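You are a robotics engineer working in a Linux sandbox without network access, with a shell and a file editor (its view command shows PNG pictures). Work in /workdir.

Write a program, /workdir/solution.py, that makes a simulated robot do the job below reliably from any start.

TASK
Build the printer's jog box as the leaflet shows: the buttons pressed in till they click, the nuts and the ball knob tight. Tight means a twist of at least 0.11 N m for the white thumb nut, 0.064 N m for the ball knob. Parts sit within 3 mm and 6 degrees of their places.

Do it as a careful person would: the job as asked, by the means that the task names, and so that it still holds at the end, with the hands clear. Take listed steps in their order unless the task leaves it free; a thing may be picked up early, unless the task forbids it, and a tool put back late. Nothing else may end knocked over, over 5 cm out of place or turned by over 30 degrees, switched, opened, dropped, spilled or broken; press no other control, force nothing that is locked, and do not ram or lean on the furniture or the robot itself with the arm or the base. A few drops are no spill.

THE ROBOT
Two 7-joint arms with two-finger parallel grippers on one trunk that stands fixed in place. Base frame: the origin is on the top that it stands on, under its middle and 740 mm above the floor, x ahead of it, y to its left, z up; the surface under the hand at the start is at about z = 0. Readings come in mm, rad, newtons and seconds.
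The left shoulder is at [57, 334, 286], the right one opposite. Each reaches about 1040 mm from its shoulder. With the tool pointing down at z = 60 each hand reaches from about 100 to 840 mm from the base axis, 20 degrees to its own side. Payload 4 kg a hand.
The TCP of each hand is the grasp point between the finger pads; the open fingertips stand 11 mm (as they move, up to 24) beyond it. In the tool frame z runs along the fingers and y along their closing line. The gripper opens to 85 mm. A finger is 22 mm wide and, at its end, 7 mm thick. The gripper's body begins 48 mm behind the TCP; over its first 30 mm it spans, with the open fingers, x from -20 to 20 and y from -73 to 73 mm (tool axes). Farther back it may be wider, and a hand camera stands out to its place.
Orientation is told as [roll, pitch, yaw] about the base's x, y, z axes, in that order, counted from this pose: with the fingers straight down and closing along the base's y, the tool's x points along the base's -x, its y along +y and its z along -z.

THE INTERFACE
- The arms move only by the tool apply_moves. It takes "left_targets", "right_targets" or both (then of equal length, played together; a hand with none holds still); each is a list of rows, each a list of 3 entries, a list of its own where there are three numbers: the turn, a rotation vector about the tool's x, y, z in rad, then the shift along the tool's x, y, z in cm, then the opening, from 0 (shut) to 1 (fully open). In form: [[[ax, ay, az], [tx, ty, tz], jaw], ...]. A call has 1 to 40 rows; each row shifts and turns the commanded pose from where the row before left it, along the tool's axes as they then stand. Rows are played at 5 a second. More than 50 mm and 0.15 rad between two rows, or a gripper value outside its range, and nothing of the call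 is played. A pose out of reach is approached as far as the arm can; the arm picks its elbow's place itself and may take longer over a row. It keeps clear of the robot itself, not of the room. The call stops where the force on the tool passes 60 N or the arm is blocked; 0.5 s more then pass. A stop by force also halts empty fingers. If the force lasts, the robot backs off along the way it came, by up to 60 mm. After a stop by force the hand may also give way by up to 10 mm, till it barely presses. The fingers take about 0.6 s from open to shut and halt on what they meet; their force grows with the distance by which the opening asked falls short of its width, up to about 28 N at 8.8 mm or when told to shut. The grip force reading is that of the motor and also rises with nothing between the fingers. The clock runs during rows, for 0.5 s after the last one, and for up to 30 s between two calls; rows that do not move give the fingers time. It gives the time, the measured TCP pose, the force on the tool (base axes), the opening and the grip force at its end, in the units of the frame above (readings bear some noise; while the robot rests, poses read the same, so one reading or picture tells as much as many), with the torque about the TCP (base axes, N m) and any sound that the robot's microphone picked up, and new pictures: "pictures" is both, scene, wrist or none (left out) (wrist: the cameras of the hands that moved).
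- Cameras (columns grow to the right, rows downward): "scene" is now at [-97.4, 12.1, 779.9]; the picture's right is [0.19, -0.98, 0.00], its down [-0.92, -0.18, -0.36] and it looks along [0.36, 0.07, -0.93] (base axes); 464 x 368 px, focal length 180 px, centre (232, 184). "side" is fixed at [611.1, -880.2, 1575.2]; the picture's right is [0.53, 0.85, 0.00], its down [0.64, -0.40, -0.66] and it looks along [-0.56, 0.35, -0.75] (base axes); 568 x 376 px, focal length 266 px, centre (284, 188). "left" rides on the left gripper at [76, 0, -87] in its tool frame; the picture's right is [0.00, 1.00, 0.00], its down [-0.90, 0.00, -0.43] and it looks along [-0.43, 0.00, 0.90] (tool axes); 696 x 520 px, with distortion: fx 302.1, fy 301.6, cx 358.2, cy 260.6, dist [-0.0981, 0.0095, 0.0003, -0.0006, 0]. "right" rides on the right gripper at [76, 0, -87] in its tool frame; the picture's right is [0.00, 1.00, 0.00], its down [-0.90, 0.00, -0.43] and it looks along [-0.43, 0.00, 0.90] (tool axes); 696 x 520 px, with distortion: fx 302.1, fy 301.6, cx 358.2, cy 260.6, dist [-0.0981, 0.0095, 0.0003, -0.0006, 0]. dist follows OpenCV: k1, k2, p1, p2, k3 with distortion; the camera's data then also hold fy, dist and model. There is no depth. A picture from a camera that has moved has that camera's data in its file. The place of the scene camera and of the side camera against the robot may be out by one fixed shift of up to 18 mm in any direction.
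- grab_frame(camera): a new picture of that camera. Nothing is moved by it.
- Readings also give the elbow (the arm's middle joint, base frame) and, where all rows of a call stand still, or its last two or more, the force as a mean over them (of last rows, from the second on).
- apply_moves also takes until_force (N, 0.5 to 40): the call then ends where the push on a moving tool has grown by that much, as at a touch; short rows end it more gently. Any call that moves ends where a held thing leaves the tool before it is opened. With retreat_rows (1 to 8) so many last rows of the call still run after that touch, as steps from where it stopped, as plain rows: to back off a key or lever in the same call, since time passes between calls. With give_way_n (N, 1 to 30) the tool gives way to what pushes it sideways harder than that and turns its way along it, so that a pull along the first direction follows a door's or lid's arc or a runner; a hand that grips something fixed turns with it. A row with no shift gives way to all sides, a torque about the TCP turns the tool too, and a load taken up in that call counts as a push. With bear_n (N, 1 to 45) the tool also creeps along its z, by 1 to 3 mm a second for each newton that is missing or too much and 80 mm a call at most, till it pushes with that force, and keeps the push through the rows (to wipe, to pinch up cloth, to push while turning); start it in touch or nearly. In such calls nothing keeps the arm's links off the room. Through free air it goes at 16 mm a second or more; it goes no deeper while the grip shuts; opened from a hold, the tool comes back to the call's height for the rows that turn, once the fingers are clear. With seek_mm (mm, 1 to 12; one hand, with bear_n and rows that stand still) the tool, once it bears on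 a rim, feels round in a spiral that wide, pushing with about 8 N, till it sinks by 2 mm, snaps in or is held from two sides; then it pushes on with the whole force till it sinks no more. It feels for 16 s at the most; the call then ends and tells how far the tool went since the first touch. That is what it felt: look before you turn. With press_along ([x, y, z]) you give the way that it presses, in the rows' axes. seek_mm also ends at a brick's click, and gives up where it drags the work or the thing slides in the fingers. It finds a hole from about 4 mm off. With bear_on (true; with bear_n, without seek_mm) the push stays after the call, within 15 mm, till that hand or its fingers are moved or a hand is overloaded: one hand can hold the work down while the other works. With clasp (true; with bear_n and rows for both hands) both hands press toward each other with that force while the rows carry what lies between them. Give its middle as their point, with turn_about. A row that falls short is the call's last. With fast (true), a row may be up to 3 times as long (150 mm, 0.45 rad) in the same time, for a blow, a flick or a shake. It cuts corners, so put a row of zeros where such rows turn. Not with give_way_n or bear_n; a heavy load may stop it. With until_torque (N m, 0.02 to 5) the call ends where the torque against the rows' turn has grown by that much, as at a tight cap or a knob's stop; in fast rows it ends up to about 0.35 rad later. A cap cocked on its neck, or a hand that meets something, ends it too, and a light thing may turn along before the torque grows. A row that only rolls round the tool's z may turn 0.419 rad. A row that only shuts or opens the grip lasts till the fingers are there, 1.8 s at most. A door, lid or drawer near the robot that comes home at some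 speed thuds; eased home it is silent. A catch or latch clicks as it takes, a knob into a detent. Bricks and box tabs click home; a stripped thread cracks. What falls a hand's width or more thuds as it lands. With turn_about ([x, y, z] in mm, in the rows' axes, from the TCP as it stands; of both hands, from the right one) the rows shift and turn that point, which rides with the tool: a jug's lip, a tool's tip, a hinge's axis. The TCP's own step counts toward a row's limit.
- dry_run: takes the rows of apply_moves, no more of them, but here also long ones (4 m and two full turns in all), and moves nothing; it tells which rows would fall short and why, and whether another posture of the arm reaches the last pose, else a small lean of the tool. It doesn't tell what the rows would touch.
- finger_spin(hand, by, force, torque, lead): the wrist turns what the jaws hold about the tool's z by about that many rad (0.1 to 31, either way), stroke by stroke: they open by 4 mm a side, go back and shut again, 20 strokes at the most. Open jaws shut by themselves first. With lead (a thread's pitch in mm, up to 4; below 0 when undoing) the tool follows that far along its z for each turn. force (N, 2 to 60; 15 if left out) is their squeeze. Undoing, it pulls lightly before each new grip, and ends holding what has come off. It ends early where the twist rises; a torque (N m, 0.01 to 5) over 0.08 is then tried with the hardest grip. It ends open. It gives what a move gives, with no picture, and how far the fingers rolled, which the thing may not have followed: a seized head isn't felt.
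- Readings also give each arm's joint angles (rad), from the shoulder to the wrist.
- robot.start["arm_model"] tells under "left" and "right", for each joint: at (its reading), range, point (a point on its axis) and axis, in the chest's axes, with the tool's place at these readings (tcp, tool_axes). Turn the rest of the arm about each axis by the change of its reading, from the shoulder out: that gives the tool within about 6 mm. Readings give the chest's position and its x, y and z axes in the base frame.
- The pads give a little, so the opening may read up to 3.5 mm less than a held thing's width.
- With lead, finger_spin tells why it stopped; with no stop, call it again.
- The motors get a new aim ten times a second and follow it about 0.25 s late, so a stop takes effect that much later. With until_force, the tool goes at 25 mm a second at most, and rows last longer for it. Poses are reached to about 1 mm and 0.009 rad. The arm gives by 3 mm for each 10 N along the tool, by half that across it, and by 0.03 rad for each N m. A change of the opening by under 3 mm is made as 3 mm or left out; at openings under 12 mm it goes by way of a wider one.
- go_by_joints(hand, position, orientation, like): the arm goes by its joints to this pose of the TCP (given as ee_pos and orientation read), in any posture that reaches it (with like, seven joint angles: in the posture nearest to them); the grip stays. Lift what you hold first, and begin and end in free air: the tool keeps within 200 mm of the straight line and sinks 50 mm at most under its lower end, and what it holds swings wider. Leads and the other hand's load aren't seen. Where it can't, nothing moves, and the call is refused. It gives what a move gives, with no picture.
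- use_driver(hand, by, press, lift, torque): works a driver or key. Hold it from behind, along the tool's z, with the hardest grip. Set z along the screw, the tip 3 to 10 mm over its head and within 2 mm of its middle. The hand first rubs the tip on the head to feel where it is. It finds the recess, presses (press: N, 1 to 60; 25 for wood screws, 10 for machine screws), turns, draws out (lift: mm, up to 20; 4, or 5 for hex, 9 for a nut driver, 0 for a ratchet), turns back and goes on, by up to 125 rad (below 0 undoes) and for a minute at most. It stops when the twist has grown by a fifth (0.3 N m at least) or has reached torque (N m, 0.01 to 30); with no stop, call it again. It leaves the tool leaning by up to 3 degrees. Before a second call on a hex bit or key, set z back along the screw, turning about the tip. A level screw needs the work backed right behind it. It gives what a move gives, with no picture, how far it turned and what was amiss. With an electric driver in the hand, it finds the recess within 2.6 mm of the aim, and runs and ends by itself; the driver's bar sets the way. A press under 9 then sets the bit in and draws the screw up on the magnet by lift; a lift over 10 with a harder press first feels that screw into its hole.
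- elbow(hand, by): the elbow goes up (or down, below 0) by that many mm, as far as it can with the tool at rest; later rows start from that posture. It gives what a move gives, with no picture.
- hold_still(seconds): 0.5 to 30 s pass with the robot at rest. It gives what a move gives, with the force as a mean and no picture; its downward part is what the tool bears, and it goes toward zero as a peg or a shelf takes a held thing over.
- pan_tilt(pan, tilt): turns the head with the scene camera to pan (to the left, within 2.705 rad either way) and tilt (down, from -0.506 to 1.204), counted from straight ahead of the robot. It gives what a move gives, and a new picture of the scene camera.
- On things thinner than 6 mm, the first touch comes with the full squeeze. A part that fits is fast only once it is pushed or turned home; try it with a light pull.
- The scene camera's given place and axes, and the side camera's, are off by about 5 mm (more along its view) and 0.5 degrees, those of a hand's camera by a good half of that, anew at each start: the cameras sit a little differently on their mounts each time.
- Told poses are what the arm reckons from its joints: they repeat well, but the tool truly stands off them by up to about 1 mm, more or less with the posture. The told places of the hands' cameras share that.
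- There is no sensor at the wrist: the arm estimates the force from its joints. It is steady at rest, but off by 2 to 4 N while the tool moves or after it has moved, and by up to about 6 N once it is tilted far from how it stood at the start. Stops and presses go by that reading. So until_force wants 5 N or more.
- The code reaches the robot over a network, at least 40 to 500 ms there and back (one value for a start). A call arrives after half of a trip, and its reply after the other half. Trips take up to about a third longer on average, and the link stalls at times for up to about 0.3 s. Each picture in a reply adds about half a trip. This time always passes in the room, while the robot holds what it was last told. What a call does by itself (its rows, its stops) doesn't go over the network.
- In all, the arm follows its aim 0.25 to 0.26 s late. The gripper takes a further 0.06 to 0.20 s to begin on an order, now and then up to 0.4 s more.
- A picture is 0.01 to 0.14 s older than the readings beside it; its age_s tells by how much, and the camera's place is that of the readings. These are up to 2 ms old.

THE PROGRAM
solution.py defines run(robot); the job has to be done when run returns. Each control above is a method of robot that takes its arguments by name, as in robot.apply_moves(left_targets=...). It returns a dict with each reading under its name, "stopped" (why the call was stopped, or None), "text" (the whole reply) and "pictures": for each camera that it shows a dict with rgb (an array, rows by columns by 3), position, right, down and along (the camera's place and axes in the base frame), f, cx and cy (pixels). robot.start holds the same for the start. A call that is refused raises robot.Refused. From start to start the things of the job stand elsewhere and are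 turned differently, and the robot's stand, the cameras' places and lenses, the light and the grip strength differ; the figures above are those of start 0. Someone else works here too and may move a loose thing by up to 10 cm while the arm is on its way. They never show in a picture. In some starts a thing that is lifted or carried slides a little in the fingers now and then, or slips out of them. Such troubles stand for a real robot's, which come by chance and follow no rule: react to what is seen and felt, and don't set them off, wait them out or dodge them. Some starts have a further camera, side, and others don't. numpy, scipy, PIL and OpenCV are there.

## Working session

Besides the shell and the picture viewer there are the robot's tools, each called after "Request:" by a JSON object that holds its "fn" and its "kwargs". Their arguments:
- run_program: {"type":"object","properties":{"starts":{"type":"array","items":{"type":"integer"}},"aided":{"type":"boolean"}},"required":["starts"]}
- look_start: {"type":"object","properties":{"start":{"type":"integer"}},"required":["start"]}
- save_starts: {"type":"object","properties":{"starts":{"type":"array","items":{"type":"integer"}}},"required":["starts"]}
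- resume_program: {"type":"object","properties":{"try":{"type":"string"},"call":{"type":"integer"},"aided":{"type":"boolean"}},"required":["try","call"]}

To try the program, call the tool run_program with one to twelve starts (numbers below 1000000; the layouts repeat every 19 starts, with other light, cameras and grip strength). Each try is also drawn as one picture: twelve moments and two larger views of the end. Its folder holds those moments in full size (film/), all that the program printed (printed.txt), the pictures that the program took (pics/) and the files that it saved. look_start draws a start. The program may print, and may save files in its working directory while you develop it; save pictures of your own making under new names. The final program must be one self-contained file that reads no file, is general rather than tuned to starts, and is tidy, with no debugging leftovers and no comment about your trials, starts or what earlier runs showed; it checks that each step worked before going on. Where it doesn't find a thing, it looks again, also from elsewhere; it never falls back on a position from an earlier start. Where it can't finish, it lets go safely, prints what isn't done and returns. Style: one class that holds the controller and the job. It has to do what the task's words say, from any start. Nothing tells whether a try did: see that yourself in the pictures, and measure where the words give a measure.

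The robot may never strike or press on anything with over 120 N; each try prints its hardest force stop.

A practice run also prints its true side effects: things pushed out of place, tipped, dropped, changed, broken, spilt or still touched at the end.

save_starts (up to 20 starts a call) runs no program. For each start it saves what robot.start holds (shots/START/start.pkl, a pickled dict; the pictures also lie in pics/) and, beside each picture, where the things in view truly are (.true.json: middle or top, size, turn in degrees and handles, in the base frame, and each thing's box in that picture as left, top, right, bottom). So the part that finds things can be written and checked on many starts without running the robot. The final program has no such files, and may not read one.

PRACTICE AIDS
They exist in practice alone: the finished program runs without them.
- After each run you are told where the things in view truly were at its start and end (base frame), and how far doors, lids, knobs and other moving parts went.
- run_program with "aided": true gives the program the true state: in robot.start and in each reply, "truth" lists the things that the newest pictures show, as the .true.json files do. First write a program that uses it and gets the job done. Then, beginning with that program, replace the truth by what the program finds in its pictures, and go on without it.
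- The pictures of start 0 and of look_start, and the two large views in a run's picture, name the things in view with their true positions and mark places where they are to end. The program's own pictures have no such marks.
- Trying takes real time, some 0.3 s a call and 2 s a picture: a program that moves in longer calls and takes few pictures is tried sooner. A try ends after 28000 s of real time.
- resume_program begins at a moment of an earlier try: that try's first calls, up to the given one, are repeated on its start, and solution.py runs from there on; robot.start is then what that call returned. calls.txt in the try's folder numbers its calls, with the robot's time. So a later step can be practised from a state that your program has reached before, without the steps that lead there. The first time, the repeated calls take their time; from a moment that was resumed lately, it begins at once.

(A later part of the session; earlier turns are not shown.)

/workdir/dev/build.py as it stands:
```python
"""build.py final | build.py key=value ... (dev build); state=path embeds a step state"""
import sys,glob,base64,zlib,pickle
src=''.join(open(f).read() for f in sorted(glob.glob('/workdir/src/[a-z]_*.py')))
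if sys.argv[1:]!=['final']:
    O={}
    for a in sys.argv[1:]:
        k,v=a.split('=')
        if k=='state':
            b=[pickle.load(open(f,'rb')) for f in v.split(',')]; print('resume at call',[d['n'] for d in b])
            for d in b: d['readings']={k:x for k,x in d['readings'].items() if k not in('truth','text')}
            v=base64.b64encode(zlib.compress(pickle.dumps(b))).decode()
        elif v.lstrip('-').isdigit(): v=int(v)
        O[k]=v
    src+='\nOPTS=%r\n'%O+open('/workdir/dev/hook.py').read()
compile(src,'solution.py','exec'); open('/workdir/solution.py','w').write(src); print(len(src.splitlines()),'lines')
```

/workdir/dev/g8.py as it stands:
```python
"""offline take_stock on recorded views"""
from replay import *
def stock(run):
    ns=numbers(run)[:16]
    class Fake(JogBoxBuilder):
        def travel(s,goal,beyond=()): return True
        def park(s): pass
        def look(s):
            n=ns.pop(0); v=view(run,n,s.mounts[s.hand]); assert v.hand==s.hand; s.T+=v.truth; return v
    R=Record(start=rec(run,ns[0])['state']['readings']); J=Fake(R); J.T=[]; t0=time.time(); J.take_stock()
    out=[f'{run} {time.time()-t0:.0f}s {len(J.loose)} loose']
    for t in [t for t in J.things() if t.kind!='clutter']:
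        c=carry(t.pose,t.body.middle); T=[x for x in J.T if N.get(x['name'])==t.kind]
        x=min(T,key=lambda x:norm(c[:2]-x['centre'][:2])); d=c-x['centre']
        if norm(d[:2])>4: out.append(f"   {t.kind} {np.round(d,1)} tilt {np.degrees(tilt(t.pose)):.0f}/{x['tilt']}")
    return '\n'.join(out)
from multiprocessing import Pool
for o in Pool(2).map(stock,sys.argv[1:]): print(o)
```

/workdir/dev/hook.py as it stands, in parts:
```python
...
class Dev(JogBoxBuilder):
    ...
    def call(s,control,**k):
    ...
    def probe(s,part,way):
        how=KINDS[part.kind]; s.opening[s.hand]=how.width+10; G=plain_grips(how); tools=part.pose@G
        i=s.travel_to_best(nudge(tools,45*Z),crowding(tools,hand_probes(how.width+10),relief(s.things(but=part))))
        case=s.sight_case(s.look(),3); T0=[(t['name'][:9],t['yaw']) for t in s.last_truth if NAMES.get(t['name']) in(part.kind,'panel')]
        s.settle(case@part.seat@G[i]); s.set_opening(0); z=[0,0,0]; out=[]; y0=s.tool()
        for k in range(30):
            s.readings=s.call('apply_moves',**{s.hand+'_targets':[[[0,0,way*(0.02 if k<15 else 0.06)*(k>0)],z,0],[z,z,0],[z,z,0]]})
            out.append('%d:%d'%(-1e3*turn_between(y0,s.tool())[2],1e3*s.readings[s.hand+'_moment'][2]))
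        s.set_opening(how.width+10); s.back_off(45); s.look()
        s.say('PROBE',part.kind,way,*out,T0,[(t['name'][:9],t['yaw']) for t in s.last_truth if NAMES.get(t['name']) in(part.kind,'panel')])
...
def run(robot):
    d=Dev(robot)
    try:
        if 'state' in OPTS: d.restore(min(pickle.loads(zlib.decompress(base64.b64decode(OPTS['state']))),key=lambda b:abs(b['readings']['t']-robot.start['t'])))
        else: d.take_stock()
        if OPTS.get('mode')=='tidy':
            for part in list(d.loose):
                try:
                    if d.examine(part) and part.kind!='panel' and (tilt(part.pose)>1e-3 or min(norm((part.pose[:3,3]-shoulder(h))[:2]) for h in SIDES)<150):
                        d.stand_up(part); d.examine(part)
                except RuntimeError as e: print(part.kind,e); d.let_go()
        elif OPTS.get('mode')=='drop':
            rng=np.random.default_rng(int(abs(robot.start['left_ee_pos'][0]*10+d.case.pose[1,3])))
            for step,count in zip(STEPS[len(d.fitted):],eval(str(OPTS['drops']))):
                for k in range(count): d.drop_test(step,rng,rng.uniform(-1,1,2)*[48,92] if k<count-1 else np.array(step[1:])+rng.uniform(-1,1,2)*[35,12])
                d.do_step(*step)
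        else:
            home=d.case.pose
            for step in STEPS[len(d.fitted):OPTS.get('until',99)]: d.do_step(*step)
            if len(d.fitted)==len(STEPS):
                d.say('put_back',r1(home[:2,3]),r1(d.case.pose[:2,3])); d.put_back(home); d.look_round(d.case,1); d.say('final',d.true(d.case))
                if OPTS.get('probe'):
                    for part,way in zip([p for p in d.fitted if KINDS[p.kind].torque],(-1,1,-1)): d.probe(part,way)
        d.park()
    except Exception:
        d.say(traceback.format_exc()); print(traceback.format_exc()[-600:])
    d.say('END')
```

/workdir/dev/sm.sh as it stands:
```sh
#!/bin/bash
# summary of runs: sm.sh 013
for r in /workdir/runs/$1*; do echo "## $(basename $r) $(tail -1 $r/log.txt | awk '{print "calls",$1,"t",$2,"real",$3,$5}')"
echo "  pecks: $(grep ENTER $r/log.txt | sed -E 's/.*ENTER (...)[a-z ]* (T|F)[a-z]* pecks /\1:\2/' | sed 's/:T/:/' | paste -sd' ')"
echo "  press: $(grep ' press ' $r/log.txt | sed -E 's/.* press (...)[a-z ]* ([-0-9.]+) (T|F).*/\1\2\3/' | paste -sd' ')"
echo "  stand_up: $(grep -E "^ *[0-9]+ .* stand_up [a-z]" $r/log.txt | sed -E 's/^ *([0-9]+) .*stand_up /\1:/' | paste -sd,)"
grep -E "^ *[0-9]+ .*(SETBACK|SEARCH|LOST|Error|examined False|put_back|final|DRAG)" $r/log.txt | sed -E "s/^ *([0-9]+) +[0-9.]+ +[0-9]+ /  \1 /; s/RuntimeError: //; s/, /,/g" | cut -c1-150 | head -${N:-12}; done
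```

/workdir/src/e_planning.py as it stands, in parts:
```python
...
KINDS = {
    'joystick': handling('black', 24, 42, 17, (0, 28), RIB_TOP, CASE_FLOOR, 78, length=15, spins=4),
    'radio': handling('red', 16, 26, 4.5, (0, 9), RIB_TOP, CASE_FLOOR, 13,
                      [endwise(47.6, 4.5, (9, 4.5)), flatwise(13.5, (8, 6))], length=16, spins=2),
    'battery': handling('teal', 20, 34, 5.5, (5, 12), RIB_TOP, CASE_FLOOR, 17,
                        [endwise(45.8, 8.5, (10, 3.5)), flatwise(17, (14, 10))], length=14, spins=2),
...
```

```bash
cd /workdir/dev; timeout 200 python g8.py 008_start3 008_start12 017_start54 017_start42 018_start5 018_start0 016_start50 013_start37; timeout 300 python g4.py | tail -15
```

```text
008_start3 27s 14 loose
   board [ 0.4  5.  -5.8] tilt 0/0
   leaflet [ 29.2   0.3 -33.5] tilt 0/0
008_start12 28s 14 loose
   board [ 1.9  5.3 -5.8] tilt 0/0
   leaflet [ 29.8   0.7 -33.5] tilt 0/0
   stop button [7.  1.5 9.3] tilt 14/83
017_start54 25s 14 loose
   leaflet [ 31.5  -2.  -33.5] tilt 0/0
017_start42 25s 14 loose
   board [ 3.1  5.6 -5.8] tilt 0/0
   leaflet [ 28.2   1.  -33.5] tilt 0/0
018_start5 26s 14 loose
   leaflet [ 29.5  -6.  -33.5] tilt 0/0
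   panel [ 4.  -1.9 -9.7] tilt 0/0
018_start0 27s 14 loose
   leaflet [ 33.8   6.6 -33.5] tilt 0/0
   panel [ 4.5 -4.7 -9.7] tilt 0/0
016_start50 30s 14 loose
   board [ 1.1  4.2 -5.8] tilt 0/0
   leaflet [ 33.3   4.2 -33.5] tilt 0/0
013_start37 31s 14 loose
   leaflet [ 34.   -0.5 -33.5] tilt 0/0
008_start3   382 white button  d[-0.2, 0.8, 0.2]   tilt   0/  0 yaw   0.0 like 0.38  
008_start6   304 white button  d[0.3, 0.3, 0.5]    tilt   0/  0 yaw   0.0 like 0.50  
008_start6   326 white button  d[0.6, 0.1, 0.7]    tilt   0/  0 yaw   0.0 like 0.46  
008_start7   148 white button  d[-0.5, -0.2, 0.8]  tilt   0/  0 yaw   0.0 like 0.48  
008_start7   176 white button  d[-0.5, -0.1, 1.2]  tilt   0/  0 yaw   0.0 like 0.41  
008_start12  192 white button  d[0.8, 1.0, 0.8]    tilt   0/  0 yaw   0.0 like 0.50  
008_start12  215 white button  d[0.8, 0.7, 0.4]    tilt   0/  0 yaw   0.0 like 0.45  
008_start3   388 yellow button d[0.1, 1.5, 0.6]    tilt   0/  0 yaw   0.0 like 0.44  
008_start3   420 yellow button d[-0.1, 0.5, -0.2]  tilt   0/  0 yaw   0.0 like 0.59  
008_start6   137 yellow button d[0.3, -0.0, 0.6]   tilt   0/  0 yaw   0.0 like 0.54  
008_start6   168 yellow button d[0.5, -0.5, 0.8]   tilt   0/  0 yaw   0.0 like 0.59  
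008_start7   230 yellow button d[-0.2, 0.8, 1.6]   tilt   0/  0 yaw   0.0 like 0.65  
008_start7   249 yellow button d[-0.1, 0.1, 1.2]   tilt   0/  0 yaw   0.0 like 0.69  
008_start12  123 yellow button d[0.1, -0.0, 0.7]   tilt   0/  0 yaw   0.0 like 0.66  
008_start12  141 yellow button d[0.1, 0.8, 0.6]    tilt   0/  0 yaw   0.0 like 0.59  
```

```bash
cd /workdir/dev; python - <<'E'
h=open('hook.py').read()
h=h.replace("for k in range(30):\n            s.readings=s.call('apply_moves'","for k in range(12 if way>0 else 20):\n            s.readings=s.call('apply_moves'")
h=h.replace("zip([p for p in d.fitted if KINDS[p.kind].torque],(-1,1,-1))","zip([p for p in d.fitted if KINDS[p.kind].torque][::-1],(-1,-1,1))")
open('hook.py','w').write(h)
E
cd ..; python dev/build.py probe=1
```

```text
1923 lines
```

Request:
{"fn": "run_program", "kwargs": {"starts": [57,58,59,61,62,65,73,75], "aided": true}}

```text
start 57: the program ran to its end; ended at 1544 s after 717 calls; force stops 0; side effects: none; picture: runs/019_start57/film.png
truly, at the start (base frame, mm): joystick unit middle [267.0, 335.0, 47.0], turned 73.0 degrees; battery block middle [206.0, 297.0, 17.0], turned -177.0 degrees; button panel middle [407.0, 350.0, 33.0], turned -90.0 degrees; dust collar middle [462.0, -331.0, 6.0], turned -13.0 degrees; white thumb nut middle [408.0, -74.0, 15.0], turned 68.0 degrees; white thumb nut middle [452.0, -90.0, 15.0], turned 29.0 degrees; ball knob middle [500.0, -203.0, 15.0], turned 121.0 degrees; white push button middle [144.0, -45.0, 14.0], turned -134.0 degrees; green push button middle [296.0, -309.0, 14.0], turned -59.0 degrees; yellow push button middle [293.0, -135.0, 22.0], turned -49.0 degrees; black push button middle [169.0, -134.0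, 14.0], turned -116.0 degrees; black push button middle [62.0, -104.0, 14.0], turned -149.0 degrees; stop button middle [254.0, -218.0, 28.0], turned 22.0 degrees; jog box leaflet middle [616.0, 109.0, 133.0], turned -92.0 degrees; jog box case middle [340.0, 100.0, 36.0], turned -90.0 degrees; jog box parts board middle [340.0, 100.0, 10.0], turned -90.0 degrees
truly, at the end (base frame, mm): joystick unit middle [341.0, 159.0, 51.0], turned 91.0 degrees; battery block middle [341.0, 91.0, 21.0], turned 90.0 degrees; button panel middle [341.0, 100.0, 67.0], turned -90.0 degrees; white thumb nut middle [391.0, 3.0, 66.0], turned -63.0 degrees; white thumb nut middle [290.0, 196.0, 66.0], turned -72.0 degrees; ball knob middle [341.0, 159.0, 99.0], turned 56.0 degrees; white push button middle [307.0, 100.0, 55.0], turned -75.0 degrees; green push button middle [307.0, 59.0, 55.0], turned -17.0 degrees; yellow push button middle [306.0, 18.0, 55.0], turned -34.0 degrees; black push button middle [355.0, 59.0, 55.0], turned -9.0 degrees; black push button middle [354.0, 18.0, 55.0], turned -52.0 degrees; stop button middle [355.0, 102.0, 61.0], turned 67.0 degrees; yellow cloth middle [309.0, -531.0, 21.0], its own corners [[252.0, -595.0, 1.0], [227.0, -528.0, 1.0], [382.0, -540.0, 1.0], [358.0, -645.0, 2.0]], 24% lying open; purple filament reel middle [625.0, -612.0, 99.0], turned -40.0 degrees; yellow filament reel middle [630.0, -620.0, 33.0], turned -90.0 degrees; trial print middle [680.0, 600.0, 45.0], turned -76.0 degrees

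start 58: the program ran to its end; ended at 1835 s after 891 calls; force stops 0; side effects: none; picture: runs/019_start58/film.png
truly, at the start (base frame, mm): joystick unit middle [290.0, 375.0, 47.0], turned 28.0 degrees; battery block middle [186.0, 307.0, 14.0], turned -87.0 degrees; radio module middle [159.0, 425.0, 7.0], turned 157.0 degrees; button panel middle [407.0, 350.0, 33.0], turned -90.0 degrees; dust collar middle [396.0, -291.0, 6.0], turned -46.0 degrees; white thumb nut middle [496.0, -91.0, 9.0], turned 164.0 degrees; white thumb nut middle [465.0, 122.0, 15.0], turned 171.0 degrees; ball knob middle [576.0, -224.0, 15.0], turned 121.0 degrees; white push button middle [303.0, -220.0, 22.0], turned 159.0 degrees; green push button middle [134.0, -42.0, 14.0], turned -173.0 degrees; yellow push button middle [296.0, -50.0, 22.0], turned 2.0 degrees; black push button middle [365.0, -167.0, 22.0], turned -8.0 degrees; black push button middle [322.0, -114.0, 22.0], turned -148.0 degrees; stop button middle [50.0, -192.0, 20.0], turned -15.0 degrees; jog box case middle [340.0, 100.0, 36.0], turned -90.0 degrees; jog box parts board middle [340.0, 100.0, 10.0], turned -90.0 degrees
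truly, at the end (base frame, mm): joystick unit middle [342.0, 164.0, 51.0], turned 0.0 degrees; battery block middle [341.0, 96.0, 21.0], turned -91.0 degrees; button panel middle [341.0, 105.0, 67.0], turned -91.0 degrees; dust collar middle [342.0, 165.0, 65.0], turned -48.0 degrees; white thumb nut middle [292.0, 201.0, 66.0], turned 96.0 degrees; white thumb nut middle [389.0, 7.0, 66.0], turned -7.0 degrees; ball knob middle [342.0, 164.0, 99.0], turned 70.0 degrees; white push button middle [307.0, 106.0, 55.0], turned -176.0 degrees; green push button middle [306.0, 65.0, 55.0], turned 55.0 degrees; yellow push button middle [305.0, 24.0, 55.0], turned 25.0 degrees; black push button middle [353.0, 22.0, 55.0], turned 85.0 degrees; black push button middle [354.0, 63.0, 55.0], turned 160.0 degrees; stop button middle [355.0, 106.0, 61.0], turned 112.0 degrees; yellow cloth middle [309.0, -531.0, 21.0], its own corners [[252.0, -595.0, 1.0], [227.0, -528.0, 1.0], [382.0, -540.0, 1.0], [358.0, -645.0, 2.0]], 24% lying open; purple filament reel middle [625.0, -612.0, 99.0], turned -40.0 degrees; yellow filament reel middle [630.0, -620.0, 33.0], turned -90.0 degrees
radio: the part slipped out of the fingers
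nut: the part slipped out of the fingers

start 59: the program ran to its end; ended at 733 s after 495 calls; force stops 0; side effects: none; picture: runs/019_start59/film.png
truly, at the start (base frame, mm): joystick unit middle [102.0, 180.0, 39.0], turned -114.0 degrees; battery block middle [210.0, 265.0, 17.0], turned -180.0 degrees; radio module middle [209.0, 439.0, 11.0], turned 154.0 degrees; button panel middle [407.0, 300.0, 33.0], turned -90.0 degrees; dust collar middle [469.0, -370.0, 6.0], turned 141.0 degrees; white thumb nut middle [473.0, -82.0, 15.0], turned -85.0 degrees; white thumb nut middle [473.0, 28.0, 15.0], turned 85.0 degrees; ball knob middle [464.0, -203.0, 23.0], turned 162.0 degrees; green push button middle [238.0, -119.0, 22.0], turned 142.0 degrees; yellow push button middle [211.0, -292.0, 22.0], turned -137.0 degrees; black push button middle [271.0, -305.0, 22.0], turned -151.0 degrees; stop button middle [211.0, -170.0, 28.0], turned -168.0 degrees; jog box leaflet middle [610.0, -35.0, 133.0], turned -87.0 degrees; jog box case middle [340.0, 50.0, 36.0], turned -90.0 degrees; jog box parts board middle [340.0, 50.0, 10.0], turned -90.0 degrees; trial print middle [680.0, 550.0, 45.0], turned -76.0 degrees
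truly, at the end (base frame, mm): joystick unit middle [102.0, 180.0, 39.0], turned -114.0 degrees; battery block middle [210.0, 265.0, 17.0], turned -180.0 degrees; radio module middle [298.0, 202.0, 15.0], turned 150.0 degrees; button panel middle [407.0, 300.0, 33.0], turned -90.0 degrees; dust collar middle [469.0, -370.0, 6.0], turned 141.0 degrees; white thumb nut middle [473.0, -82.0, 15.0], turned -85.0 degrees; white thumb nut middle [473.0, 28.0, 15.0], turned 85.0 degrees; ball knob middle [464.0, -203.0, 23.0], turned 162.0 degrees; white push button middle [60.0, -128.0, 14.0], turned -41.0 degrees; green push button middle [238.0, -119.0, 22.0], turned 142.0 degrees; yellow push button middle [211.0, -292.0, 22.0], turned -137.0 degrees; black push button middle [167.0, -85.0, 14.0], turned 116.0 degrees; black push button middle [271.0, -305.0, 22.0], turned -151.0 degrees; stop button middle [211.0, -170.0, 28.0], turned -168.0 degrees; jog box case middle [340.0, 50.0, 36.0], turned -90.0 degrees; jog box parts board middle [340.0, 50.0, 10.0], turned -90.0 degrees
radio: there is no way for the arm
radio: there is no way for the arm
radio: there is no way for the arm
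radio: there is no way for the arm
radio: there is no way for the arm
radio: there is no way for the arm
radio: there is no way for the arm
Traceback (most recent call last):
  File "solution.py", line 1915, in run
    for step in STEPS[len(d.fitted):OPTS.get('until',99)]: d.do_step(*step)
                                                           ~~~~~~~~~^^^^^^^
  File "solution.py", line 1865, in do_step
    super().do_step(kind,x,y)
    ~~~~~~~~~~~~~~~^^^^^^^^^^
  File "solution.py", line 1733, in do_step
    raise RuntimeError(f'the {kind} could not be fitted')
RuntimeError: the radio could not be fitted

start 61: the program ran to its end; ended at 1881 s after 928 calls; force stops 0; side effects: none; picture: runs/019_start61/film.png
truly, at the start (base frame, mm): joystick unit middle [269.0, 245.0, 47.0], turned 149.0 degrees; battery block middle [137.0, 231.0, 9.0], turned -18.0 degrees; radio module middle [175.0, 311.0, 11.0], turned -164.0 degrees; button panel middle [407.0, 250.0, 33.0], turned -90.0 degrees; dust collar middle [478.0, -314.0, 14.0], turned 159.0 degrees; white thumb nut middle [442.0, -1.0, 15.0], turned -105.0 degrees; white thumb nut middle [484.0, -78.0, 15.0], turned -47.0 degrees; ball knob middle [415.0, -257.0, 23.0], turned 26.0 degrees; white push button middle [215.0, -134.0, 22.0], turned -91.0 degrees; green push button middle [279.0, -222.0, 22.0], turned -145.0 degrees; yellow push button middle [267.0, -369.0, 22.0], turned 36.0 degrees; black push button middle [170.0, -251.0, 13.0], turned 122.0 degrees; black push button middle [197.0, -364.0, 22.0], turned 4.0 degrees; stop button middle [286.0, -427.0, 20.0], turned 63.0 degrees; jog box leaflet middle [618.0, 40.0, 133.0], turned -91.0 degrees; jog box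 case middle [340.0, 0.0, 36.0], turned -90.0 degrees
truly, at the end (base frame, mm): joystick unit middle [343.0, 58.0, 51.0], turned 179.0 degrees; battery block middle [342.0, -9.0, 21.0], turned -91.0 degrees; radio module middle [341.0, -65.0, 19.0], turned -91.0 degrees; button panel middle [343.0, -1.0, 67.0], turned -91.0 degrees; white thumb nut middle [392.0, -98.0, 66.0], turned 126.0 degrees; white thumb nut middle [293.0, 96.0, 66.0], turned 169.0 degrees; ball knob middle [343.0, 58.0, 99.0], turned -45.0 degrees; white push button middle [309.0, -1.0, 55.0], turned -58.0 degrees; green push button middle [308.0, -42.0, 55.0], turned -105.0 degrees; stop button middle [357.0, 0.0, 61.0], turned 139.0 degrees; yellow cloth middle [310.0, -631.0, 21.0], its own corners [[252.0, -695.0, 1.0], [227.0, -628.0, 1.0], [382.0, -640.0, 1.0], [358.0, -745.0, 2.0]], 24% lying open; purple filament reel middle [625.0, -712.0, 99.0], turned -40.0 degrees; yellow filament reel middle [630.0, -720.0, 33.0], turned -90.0 degrees; printed cone middle [660.0, 580.0, 35.0], turned -90.0 degrees; trial print middle [680.0, 500.0, 45.0], turned -76.0 degrees; teal filament reel middle [630.0, 745.0, 33.0], turned -70.0 degrees
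battery: there is no way for the arm

start 62: the program ran to its end; ended at 1814 s after 806 calls; force stops 0; side effects: none; picture: runs/019_start62/film.png
truly, at the start (base frame, mm): joystick unit middle [164.0, 101.0, 43.0], turned 121.0 degrees; battery block middle [175.0, 188.0, 13.0], turned -52.0 degrees; radio module middle [217.0, 270.0, 15.0], turned -156.0 degrees; button panel middle [407.0, 200.0, 33.0], turned -90.0 degrees; dust collar middle [374.0, -289.0, 14.0], turned 23.0 degrees; white thumb nut middle [380.0, -240.0, 15.0], turned 6.0 degrees; white thumb nut middle [456.0, -28.0, 15.0], turned 45.0 degrees; ball knob middle [571.0, -327.0, 15.0], turned -23.0 degrees; white push button middle [225.0, -381.0, 22.0], turned 127.0 degrees; green push button middle [215.0, -202.0, 22.0], turned -45.0 degrees; yellow push button middle [331.0, -401.0, 22.0], turned 140.0 degrees; black push button middle [244.0, -283.0, 22.0], turned 162.0 degrees; stop button middle [317.0, -207.0, 28.0], turned 178.0 degrees; jog box leaflet middle [620.0, -47.0, 133.0], turned -88.0 degrees; jog box case middle [340.0, -50.0, 36.0], turned -90.0 degrees; jog box parts board middle [340.0, -50.0, 10.0], turned -90.0 degrees
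truly, at the end (base frame, mm): joystick unit middle [341.0, 8.0, 51.0], turned 91.0 degrees; radio module middle [340.0, -117.0, 19.0], turned -90.0 degrees; button panel middle [341.0, -53.0, 67.0], turned -90.0 degrees; dust collar middle [341.0, 8.0, 65.0], turned -21.0 degrees; white thumb nut middle [290.0, 44.0, 66.0], turned -56.0 degrees; white thumb nut middle [391.0, -149.0, 66.0], turned -117.0 degrees; green push button middle [307.0, -94.0, 55.0], turned 39.0 degrees; yellow push button middle [306.0, -135.0, 55.0], turned 171.0 degrees; black push button middle [355.0, -94.0, 55.0], turned 133.0 degrees; black push button middle [354.0, -135.0, 55.0], turned 160.0 degrees; stop button middle [355.0, -51.0, 61.0], turned -166.0 degrees; yellow cloth middle [310.0, -681.0, 21.0], its own corners [[252.0, -745.0, 1.0], [227.0, -678.0, 1.0], [382.0, -690.0, 1.0], [358.0, -795.0, 2.0]], 24% lying open; purple filament reel middle [625.0, -762.0, 99.0], turned -40.0 degrees; teal filament reel middle [630.0, 695.0, 33.0], turned -70.0 degrees; printed cone middle [660.0, 530.0, 35.0], turned -90.0 degrees; trial print middle [680.0, 450.0, 45.0], turned -76.0 degrees
radio: the part slipped out of the fingers

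start 65: the program ran to its end; ended at 1784 s after 779 calls; force stops 0; side effects: none; picture: runs/019_start65/film.png
truly, at the start (base frame, mm): joystick unit middle [228.0, 260.0, 47.0], turned -88.0 degrees; battery block middle [117.0, 156.0, 9.0], turned -92.0 degrees; radio module middle [249.0, 363.0, 15.0], turned -32.0 degrees; button panel middle [407.0, 250.0, 33.0], turned -90.0 degrees; dust collar middle [467.0, -373.0, 13.0], turned 51.0 degrees; white thumb nut middle [455.0, -51.0, 15.0], turned -62.0 degrees; white thumb nut middle [482.0, 44.0, 15.0], turned 64.0 degrees; ball knob middle [393.0, -357.0, 23.0], turned -104.0 degrees; white push button middle [240.0, -252.0, 22.0], turned 78.0 degrees; green push button middle [344.0, -233.0, 22.0], turned -123.0 degrees; yellow push button middle [338.0, -165.0, 22.0], turned -167.0 degrees; black push button middle [128.0, -222.0, 14.0], turned 171.0 degrees; black push button middle [180.0, -222.0, 13.0], turned 90.0 degrees; stop button middle [316.0, -332.0, 28.0], turned -87.0 degrees; jog box leaflet middle [619.0, -39.0, 133.0], turned -88.0 degrees; jog box case middle [340.0, 0.0, 36.0], turned -90.0 degrees
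truly, at the end (base frame, mm): joystick unit middle [341.0, 61.0, 51.0], turned -179.0 degrees; battery block middle [341.0, -8.0, 21.0], turned -90.0 degrees; radio module middle [340.0, -64.0, 19.0], turned -90.0 degrees; button panel middle [342.0, 1.0, 67.0], turned -91.0 degrees; dust collar middle [341.0, 61.0, 65.0], turned 153.0 degrees; white thumb nut middle [391.0, -96.0, 66.0], turned -168.0 degrees; white thumb nut middle [291.0, 97.0, 66.0], turned -43.0 degrees; ball knob middle [341.0, 61.0, 99.0], turned -139.0 degrees; white push button middle [308.0, 1.0, 55.0], turned 102.0 degrees; green push button middle [307.0, -40.0, 55.0], turned -57.0 degrees; yellow push button middle [307.0, -81.0, 55.0], turned -94.0 degrees; black push button middle [355.0, -81.0, 55.0], turned 173.0 degrees; black push button middle [355.0, -40.0, 55.0], turned -170.0 degrees; stop button middle [356.0, 3.0, 61.0], turned -60.0 degrees; yellow cloth middle [310.0, -631.0, 21.0], its own corners [[252.0, -695.0, 1.0], [227.0, -628.0, 1.0], [382.0, -640.0, 1.0], [358.0, -745.0, 2.0]], 24% lying open; purple filament reel middle [625.0, -712.0, 99.0], turned -40.0 degrees

start 73: the program ran to its end; ended at 1852 s after 869 calls; force stops 0; side effects: none; picture: runs/019_start73/film.png
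truly, at the start (base frame, mm): joystick unit middle [116.0, 215.0, 43.0], turned -47.0 degrees; button panel middle [357.0, 300.0, 33.0], turned -90.0 degrees; dust collar middle [440.0, -249.0, 12.0], turned 142.0 degrees; white thumb nut middle [406.0, 4.0, 15.0], turned -61.0 degrees; white thumb nut middle [405.0, -148.0, 15.0], turned 81.0 degrees; ball knob middle [518.0, -302.0, 15.0], turned 15.0 degrees; white push button middle [247.0, -100.0, 22.0], turned 145.0 degrees; yellow push button middle [230.0, -347.0, 13.0], turned -2.0 degrees; black push button middle [305.0, -120.0, 22.0], turned -74.0 degrees; stop button middle [152.0, -129.0, 28.0], turned 158.0 degrees; jog box leaflet middle [569.0, 55.0, 133.0], turned -93.0 degrees; jog box case middle [290.0, 50.0, 36.0], turned -90.0 degrees; jog box parts board middle [290.0, 50.0, 10.0], turned -90.0 degrees
truly, at the end (base frame, mm): joystick unit middle [291.0, 111.0, 51.0], turned 91.0 degrees; battery block middle [291.0, 42.0, 21.0], turned -91.0 degrees; button panel middle [290.0, 51.0, 67.0], turned -91.0 degrees; white thumb nut middle [339.0, -46.0, 66.0], turned 170.0 degrees; ball knob middle [291.0, 111.0, 99.0], turned -61.0 degrees; white push button middle [256.0, 51.0, 55.0], turned 160.0 degrees; green push button middle [255.0, 10.0, 55.0], turned 168.0 degrees; yellow push button middle [255.0, -31.0, 55.0], turned -102.0 degrees; black push button middle [303.0, 9.0, 55.0], turned -27.0 degrees; black push button middle [303.0, -32.0, 55.0], turned -18.0 degrees; stop button middle [304.0, 52.0, 61.0], turned -113.0 degrees; yellow cloth middle [259.0, -581.0, 21.0], its own corners [[202.0, -645.0, 1.0], [177.0, -578.0, 1.0], [332.0, -590.0, 1.0], [308.0, -695.0, 2.0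]], 24% lying open; purple filament reel middle [575.0, -662.0, 99.0], turned -40.0 degrees; yellow filament reel middle [580.0, -670.0, 33.0], turned -90.0 degrees; trial print middle [630.0, 550.0, 45.0], turned -76.0 degrees; printed cone middle [610.0, 630.0, 35.0], turned -90.0 degrees
joystick: the part slipped out of the fingers

start 75: the program ran to its end; ended at 1955 s after 781 calls; force stops 0; side effects: none; picture: runs/019_start75/film.png
truly, at the start (base frame, mm): battery block middle [184.0, 301.0, 17.0], turned 28.0 degrees; radio module middle [192.0, 441.0, 11.0], turned -21.0 degrees; button panel middle [357.0, 300.0, 33.0], turned -90.0 degrees; dust collar middle [431.0, -293.0, 14.0], turned 12.0 degrees; white thumb nut middle [407.0, -75.0, 15.0], turned 157.0 degrees; white thumb nut middle [425.0, -169.0, 15.0], turned -136.0 degrees; ball knob middle [378.0, -233.0, 23.0], turned 19.0 degrees; yellow push button middle [221.0, -175.0, 22.0], turned 117.0 degrees; black push button middle [297.0, -334.0, 14.0], turned -121.0 degrees; black push button middle [282.0, -227.0, 22.0], turned -130.0 degrees; jog box leaflet middle [569.0, 53.0, 133.0], turned -94.0 degrees; jog box case middle [290.0, 50.0, 36.0], turned -90.0 degrees; jog box parts board middle [290.0, 50.0, 10.0], turned -90.0 degrees; purple filament reel middle [575.0, -662.0, 99.0], turned -40.0 degrees
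truly, at the end (base frame, mm): joystick unit middle [292.0, 114.0, 51.0], turned 1.0 degrees; battery block middle [291.0, 46.0, 21.0], turned 89.0 degrees; button panel middle [291.0, 54.0, 67.0], turned -91.0 degrees; white thumb nut middle [341.0, -43.0, 66.0], turned 22.0 degrees; white thumb nut middle [241.0, 150.0, 66.0], turned 110.0 degrees; white push button middle [257.0, 55.0, 55.0], turned 108.0 degrees; green push button middle [257.0, 14.0, 55.0], turned 145.0 degrees; yellow push button middle [256.0, -27.0, 55.0], turned -170.0 degrees; black push button middle [304.0, -28.0, 55.0], turned -123.0 degrees; black push button middle [305.0, 13.0, 55.0], turned -49.0 degrees; stop button middle [305.0, 56.0, 61.0], turned 26.0 degrees; yellow cloth middle [259.0, -581.0, 21.0], its own corners [[202.0, -645.0, 1.0], [177.0, -578.0, 1.0], [332.0, -590.0, 1.0], [308.0, -695.0, 2.0]], 24% lying open; purple filament reel middle [575.0, -662.0, 99.0], turned -40.0 degrees; yellow filament reel middle [580.0, -670.0, 33.0], turned -90.0 degrees; trial print middle [630.0, 550.0, 45.0], turned -76.0 degrees; printed cone middle [610.0, 630.0, 35.0], turned -90.0 degrees
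```

```bash
cd /workdir; dev/sm.sh 019; grep -h PROBE runs/019*/log.txt | cut -c20-420
```

```text
## 019_start57 calls 717 t 1544.4 real 2817 END
  pecks: rad:1 bat:1 joy:1 pan:1 nut:1 nut:1 whi:1 gre:1 yel:1 bla:1 bla:1 sto:3 col:1 bal:2
  press: rad-0.1F bat-0.3F joy-0.6F pan-0.3F nut-0.7F nut-0.8F whi-0.4T gre-0.4T yel-0.4T bla-0.5T bla-0.5T sto-0.3T col-0.1F bal-1.0F
  stand_up: 60:radio
  617 r put_back [340.2,99.6] [347.2,98.9]
  629 r final case [340.2,99.6,36.5] tilt 0 yaw 0.0 low 8.0 | TRUE d[-0.8,-0.4,0.5] tilt 0 yaw -1.0 z[8.0,65.0]
## 019_start58 calls 891 t 1835.3 real 3350 END
  pecks: rad:1 bat:2 joy:7 pan:1 nut:2 nut:2 whi:1 gre:1 yel:1 bla:3 bla:3 sto:1 col:1 bal:1
  press: rad0.0F bat-0.9F joy-1.0F pan-0.6F nut-1.0F nut-0.7F whi-0.2T gre-0.2T yel-0.2T bla-0.1T bla-0.2T sto-0.2T col-0.2F bal-1.2F
  stand_up: 61:radio,92:radio,153:battery,212:joystick,396:nut
  75 l SETBACK the part slipped out of the fingers
  431 l SETBACK the part slipped out of the fingers
  797 r put_back [340.0,100.9] [341.1,107.0]
  812 r final case [340.0,100.9,36.5] tilt 0 yaw -0.2 low 8.0 | TRUE d[-0.0,-2.1,0.5] tilt 0 yaw -1.0 z[8.0,65.0]
## 019_start59 calls 495 t 732.7 real 1305 END
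  pecks: 
  press: 
  stand_up: 60:radio
  105 l SETBACK there is no way for the arm
  152 l SETBACK there is no way for the arm
  197 l SETBACK there is no way for the arm
  212 l SEARCH radio 0
  294 l SETBACK there is no way for the arm
  339 l SETBACK there is no way for the arm
  354 l SEARCH radio 1
  437 l SETBACK there is no way for the arm
  480 l SETBACK there is no way for the arm
## 019_start61 calls 928 t 1881.1 real 3578 END
  pecks: rad:1 bat:3 joy:3 pan:1 nut:1 nut:1 whi:1 gre:1 yel:1 bla:1 bla:1 sto:3 col:1 bal:1
  press: rad0.1F bat-0.5F joy-0.7F pan0.1F nut-0.2F nut-0.3F whi-0.1T gre-0.1T yel-0.1T bla-0.3T bla-0.1T sto0.0T col-0.2F bal-1.1F
  stand_up: 60:radio,523:yellow button,577:black button,600:black button,654:black button
  150 r SETBACK there is no way for the arm
  832 r put_back [341.7,-0.8] [341.6,0.4]
  845 r final case [341.7,-0.8,36.5] tilt 0 yaw 0.2 low 8.0 | TRUE d[-0.3,-1.8,0.5] tilt 0 yaw -1.0 z[8.0,65.0]
## 019_start62 calls 806 t 1813.6 real 3289 END
  pecks: rad:1 bat:1 joy:4 pan:1 nut:1 nut:1 whi:1 gre:1 yel:1 bla:1 bla:1 sto:1 col:1 bal:1
  press: rad-0.3F bat-0.6F joy-0.8F pan-0.4F nut-0.5F nut-0.9F whi-0.4T gre0.1T yel-0.5T bla-0.3T bla-0.7T sto-0.4T col-0.4F bal-1.3F
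  stand_up: 91:radio,145:battery,203:joystick,414:white button
  74 r SETBACK the part slipped out of the fingers
  707 r put_back [339.8,-50.4] [345.8,-52.0]
  719 r final case [339.8,-50.4,36.5] tilt 0 yaw -0.4 low 8.0 | TRUE d[-0.2,1.6,0.5] tilt 0 yaw -1.0 z[8.0,65.0]
## 019_start65 calls 779 t 1784.1 real 3236 END
  pecks: rad:1 bat:1 joy:2 pan:1 nut:2 nut:1 whi:1 gre:1 yel:3 bla:1 bla:1 sto:1 col:1 bal:1
  press: rad0.0F bat-0.4F joy-0.7F pan-0.4F nut-0.2F nut-0.4F whi-0.1T gre-0.4T yel-0.1T bla-0.2T bla-0.2T sto-0.1T col-0.0F bal-0.8F
  stand_up: 60:radio,453:black button,588:collar
  676 r put_back [340.0,0.2] [344.7,1.1]
  692 r final case [340.0,0.2,36.5] tilt 0 yaw 0.0 low 8.0 | TRUE d[-1.0,0.2,0.5] tilt 0 yaw -1.0 z[8.0,65.0]
## 019_start73 calls 869 t 1851.5 real 3469 END
  pecks: rad:1 bat:1 joy:1 pan:1 nut:2 nut:1 whi:1 gre:1 yel:1 bla:1 bla:1 sto:3 col:1 bal:1
  press: rad-0.1F bat-0.5F joy-0.6F pan0.0F nut-0.4F nut-0.6F whi-0.1T gre0.1T yel0.1T bla0.1T bla-0.0T sto0.0T col-0.0F bal-1.2F
  stand_up: 60:radio,117:battery,170:joystick,192:joystick,423:green button,444:green button,502:yellow button,671:collar
  184 l SETBACK the part slipped out of the fingers
  763 r put_back [289.9,50.4] [289.6,48.4]
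  779 r final case [289.9,50.4,36.5] tilt 0 yaw -0.2 low 8.0 | TRUE d[-1.1,-1.6,0.5] tilt 0 yaw -1.0 z[8.0,65.0]
## 019_start75 calls 781 t 1954.9 real 3598 END
  pecks: rad:1 bat:1 joy:1 pan:1 nut:1 nut:1 whi:1 gre:1 yel:2 bla:1 bla:1 sto:3 col:1 bal:1
  press: rad-0.8F bat-0.5F joy-0.7F pan-0.7F nut-1.3F nut-0.7F whi-0.2T gre-0.2T yel-0.9T bla-0.9T bla-1.2T sto-0.5T col0.2F bal-1.3F
  stand_up: 60:radio,149:joystick,340:white button,393:green button
  686 r put_back [289.8,50.3] [290.9,58.4]
  699 r final case [289.8,50.3,36.5] tilt 0 yaw 0.8 low 8.0 | TRUE d[-0.2,-0.7,0.5] tilt 0 yaw -1.0 z[8.0,65.0]
PROBE ball -1 0:-180 -14:-200 -33:-310 -54:-280 -78:-270 -94:-200 -114:-210 -137:-210 -158:-250 -174:-180 -194:-150 -213:-130 -238:-120 -257:-130 -277:-130 -339:-190 -401:-130 -458:-180 -521:-90 -577:-20 [('button pa', -91.0), ('ball knob', 24.0)] [('button pa', -90.0), ('ball knob', 56.0)]
PROBE nut -1 0:-70 -18:-130 -36:-110 -59:-140 -78:-140 -98:-150 -120:-100 -137:-50 -158:-110 -177:-60 -199:-30 -219:-10 -240:20 -258:70 -280:60 -342:-70 -402:-110 -462:-50 -519:-60 -584:0 [('button pa', -90.0), ('white thu', -51.0), ('white thu', -105.0)] [('button pa', -90.0), ('white thu', -51.0), ('white thu', -72.0)]
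PROBE nut 1 0:-30 22:60 38:60 61:20 78:110 101:90 116:160 140:200 154:140 178:130 200:130 214:140 [('button pa', -90.0), ('white thu', -51.0), ('white thu', -72.0)] [('button pa', -90.0), ('white thu', -63.0), ('white thu', -72.0)]
PROBE ball -1 0:-30 -17:-90 -36:-190 -55:-170 -74:-70 -93:-130 -119:-20 -133:-50 -159:-40 -173:-110 -198:-120 -215:-110 -234:-60 -257:30 -274:30 -337:60 -394:100 -458:90 -517:80 -575:-20 [('button pa', -91.0), ('ball knob', 38.0)] [('button pa', -91.0), ('ball knob', 70.0)]
PROBE nut -1 0:-80 -14:-180 -30:-180 -58:-170 -74:-90 -91:-50 -118:-50 -135:10 -153:60 -173:20 -196:0 -214:-80 -233:-160 -255:-150 -275:-160 -338:-130 -393:-40 -456:-100 -516:-90 -579:10 [('button pa', -91.0), ('white thu', 64.0), ('white thu', 1.0)] [('button pa', -91.0), ('white thu', 96.0), ('white thu', 1.0)]
PROBE nut 1 0:70 14:180 39:180 54:210 77:190 98:240 118:190 132:160 156:180 180:230 198:180 212:130 [('button pa', -91.0), ('white thu', 96.0), ('white thu', 1.0)] [('button pa', -91.0), ('white thu', -7.0)]
PROBE ball -1 0:-120 -15:-170 -35:-270 -56:-230 -73:-210 -95:-240 -113:-220 -138:-210 -153:-170 -177:-180 -199:-170 -213:-190 -237:-180 -260:-130 -276:-60 -337:-160 -400:-220 -461:-160 -522:-170 -580:-80 [('button pa', -91.0), ('ball knob', -77.0)] [('button pa', -91.0), ('ball knob', -45.0)]
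PROBE nut -1 0:-140 -16:-140 -34:-170 -57:-110 -74:-130 -95:-170 -116:-120 -139:-270 -158:-270 -180:-240 -198:-230 -219:-250 -236:-280 -259:-300 -279:-290 -341:-260 -404:-250 -458:-350 -521:-300 -578:-330 [('button pa', -91.0), ('white thu', 138.0), ('white thu', 136.0)] [('button pa', -90.0), ('white thu', 138.0), ('white thu', 169.0)]
PROBE nut 1 0:-180 18:-40 38:20 60:0 76:70 99:-40 114:200 139:200 153:280 179:70 193:10 215:190 [('button pa', -90.0), ('white thu', 138.0), ('white thu', 169.0)] [('button pa', -91.0), ('white thu', 126.0), ('white thu', 169.0)]
PROBE ball -1 0:90 -21:10 -35:-30 -62:-30 -79:-10 -96:70 -119:0 -137:-10 -163:-130 -178:-40 -200:-100 -221:-40 -237:-80 -261:-160 -281:-80 -343:10 -405:10 -468:50 -518:-10 -583:-10 [('button pa', -91.0), ('ball knob', -128.0)] [('button pa', -91.0), ('ball knob', -96.0)]
PROBE nut -1 0:50 -16:140 -41:-100 -57:-130 -77:-30 -97:-130 -120:10 -137:120 -157:-10 -175:30 -196:80 -218:-50 -239:-90 -261:-100 -279:-40 -337:0 -401:50 -460:-70 -523:-40 -577:40 [('button pa', -91.0), ('white thu', -89.0), ('white thu', -108.0)] [('button pa', -90.0), ('white thu', -56.0), ('white thu', -107.0)]
PROBE nut 1 0:0 16:100 33:180 50:210 76:170 91:200 115:160 130:180 154:40 168:230 192:170 213:230 [('button pa', -90.0), ('white thu', -56.0), ('white thu', -107.0)] [('button pa', -90.0), ('white thu', -56.0), ('white thu', -117.0)]
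PROBE ball -1 0:100 -18:30 -39:-90 -60:-160 -78:-80 -100:-50 -119:-40 -137:40 -160:-30 -177:-70 -196:-20 -221:0 -240:90 -261:40 -276:50 -340:130 -399:-40 -463:-20 -523:70 -580:150 [('button pa', -91.0), ('ball knob', -171.0)] [('button pa', -90.0), ('ball knob', -139.0)]
PROBE nut -1 0:40 -16:-90 -32:0 -58:-100 -75:40 -91:-20 -117:-20 -133:0 -156:-50 -171:-60 -201:90 -217:50 -234:40 -257:10 -274:20 -339:40 -393:0 -456:-70 -514:0 -578:60 [('button pa', -90.0), ('white thu', -162.0), ('white thu', -75.0)] [('button pa', -90.0), ('white thu', -162.0), ('white thu', -43.0)]
PROBE nut 1 -1:-120 21:170 37:210 58:190 81:200 96:140 122:220 137:130 162:180 177:230 202:10 218:90 [('button pa', -90.0), ('white thu', -162.0), ('white thu', -43.0)] [('button pa', -91.0), ('white thu', -168.0), ('white thu', -43.0)]
PROBE ball -1 0:-140 -18:-210 -36:-300 -58:-270 -79:-290 -98:-270 -119:-290 -138:-250 -159:-220 -180:-220 -201:-180 -217:-230 -236:-260 -257:-270 -277:-250 -340:-210 -402:-190 -457:-90 -526:-70 -583:10 [('button pa', -91.0), ('ball knob', -94.0)] [('button pa', -91.0), ('ball knob', -60.0)]
PROBE nut -1 0:-230 -16:-270 -33:-260 -60:-170 -76:-150 -99:-80 -114:-90 -135:-110 -156:-100 -177:-120 -198:-110 -216:-130 -237:-150 -254:-110 -282:-90 -335:-130 -399:-60 -457:-160 -520:-130 -580:-220 [('button pa', -91.0), ('white thu', -178.0), ('white thu', -97.0)] [('button pa', -91.0), ('white thu', -178.0), ('white thu', -64.0)]
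PROBE nut 1 0:60 12:120 30:60 53:0 71:90 92:60 109:20 130:30 153:10 169:20 187:-150 209:-70 [('button pa', -91.0), ('white thu', -178.0), ('white thu', -64.0)] [('button pa', -91.0), ('white thu', 170.0)]
PROBE ball -1 0:100 -16:70 -35:30 -57:-60 -74:-30 -98:30 -117:30 -131:-150 -159:-80 -172:-40 -195:-90 -218:-130 -235:60 -257:-60 -272:-60 -340:70 -399:110 -457:40 -522:-50 -579:10 [('button pa', -91.0), ('ball knob', -77.0)] [('button pa', -91.0), ('ball knob', -45.0)]
PROBE nut -1 0:60 -15:-20 -41:40 -57:80 -74:160 -99:30 -116:40 -136:60 -157:10 -177:10 -195:90 -223:120 -240:140 -261:90 -279:250 -340:20 -397:170 -464:-10 -521:30 -579:-10 [('button pa', -91.0), ('white thu', 35.0), ('white thu', 80.0)] [('button pa', -91.0), ('white thu', 34.0), ('white thu', 110.0)]
PROBE nut 1 0:120 13:220 37:120 51:40 76:150 94:60 113:130 136:140 154:240 173:200 193:120 215:250 [('button pa', -91.0), ('white thu', 34.0), ('white thu', 110.0)] [('button pa', -91.0), ('white thu', 22.0), ('white thu', 110.0)]
```

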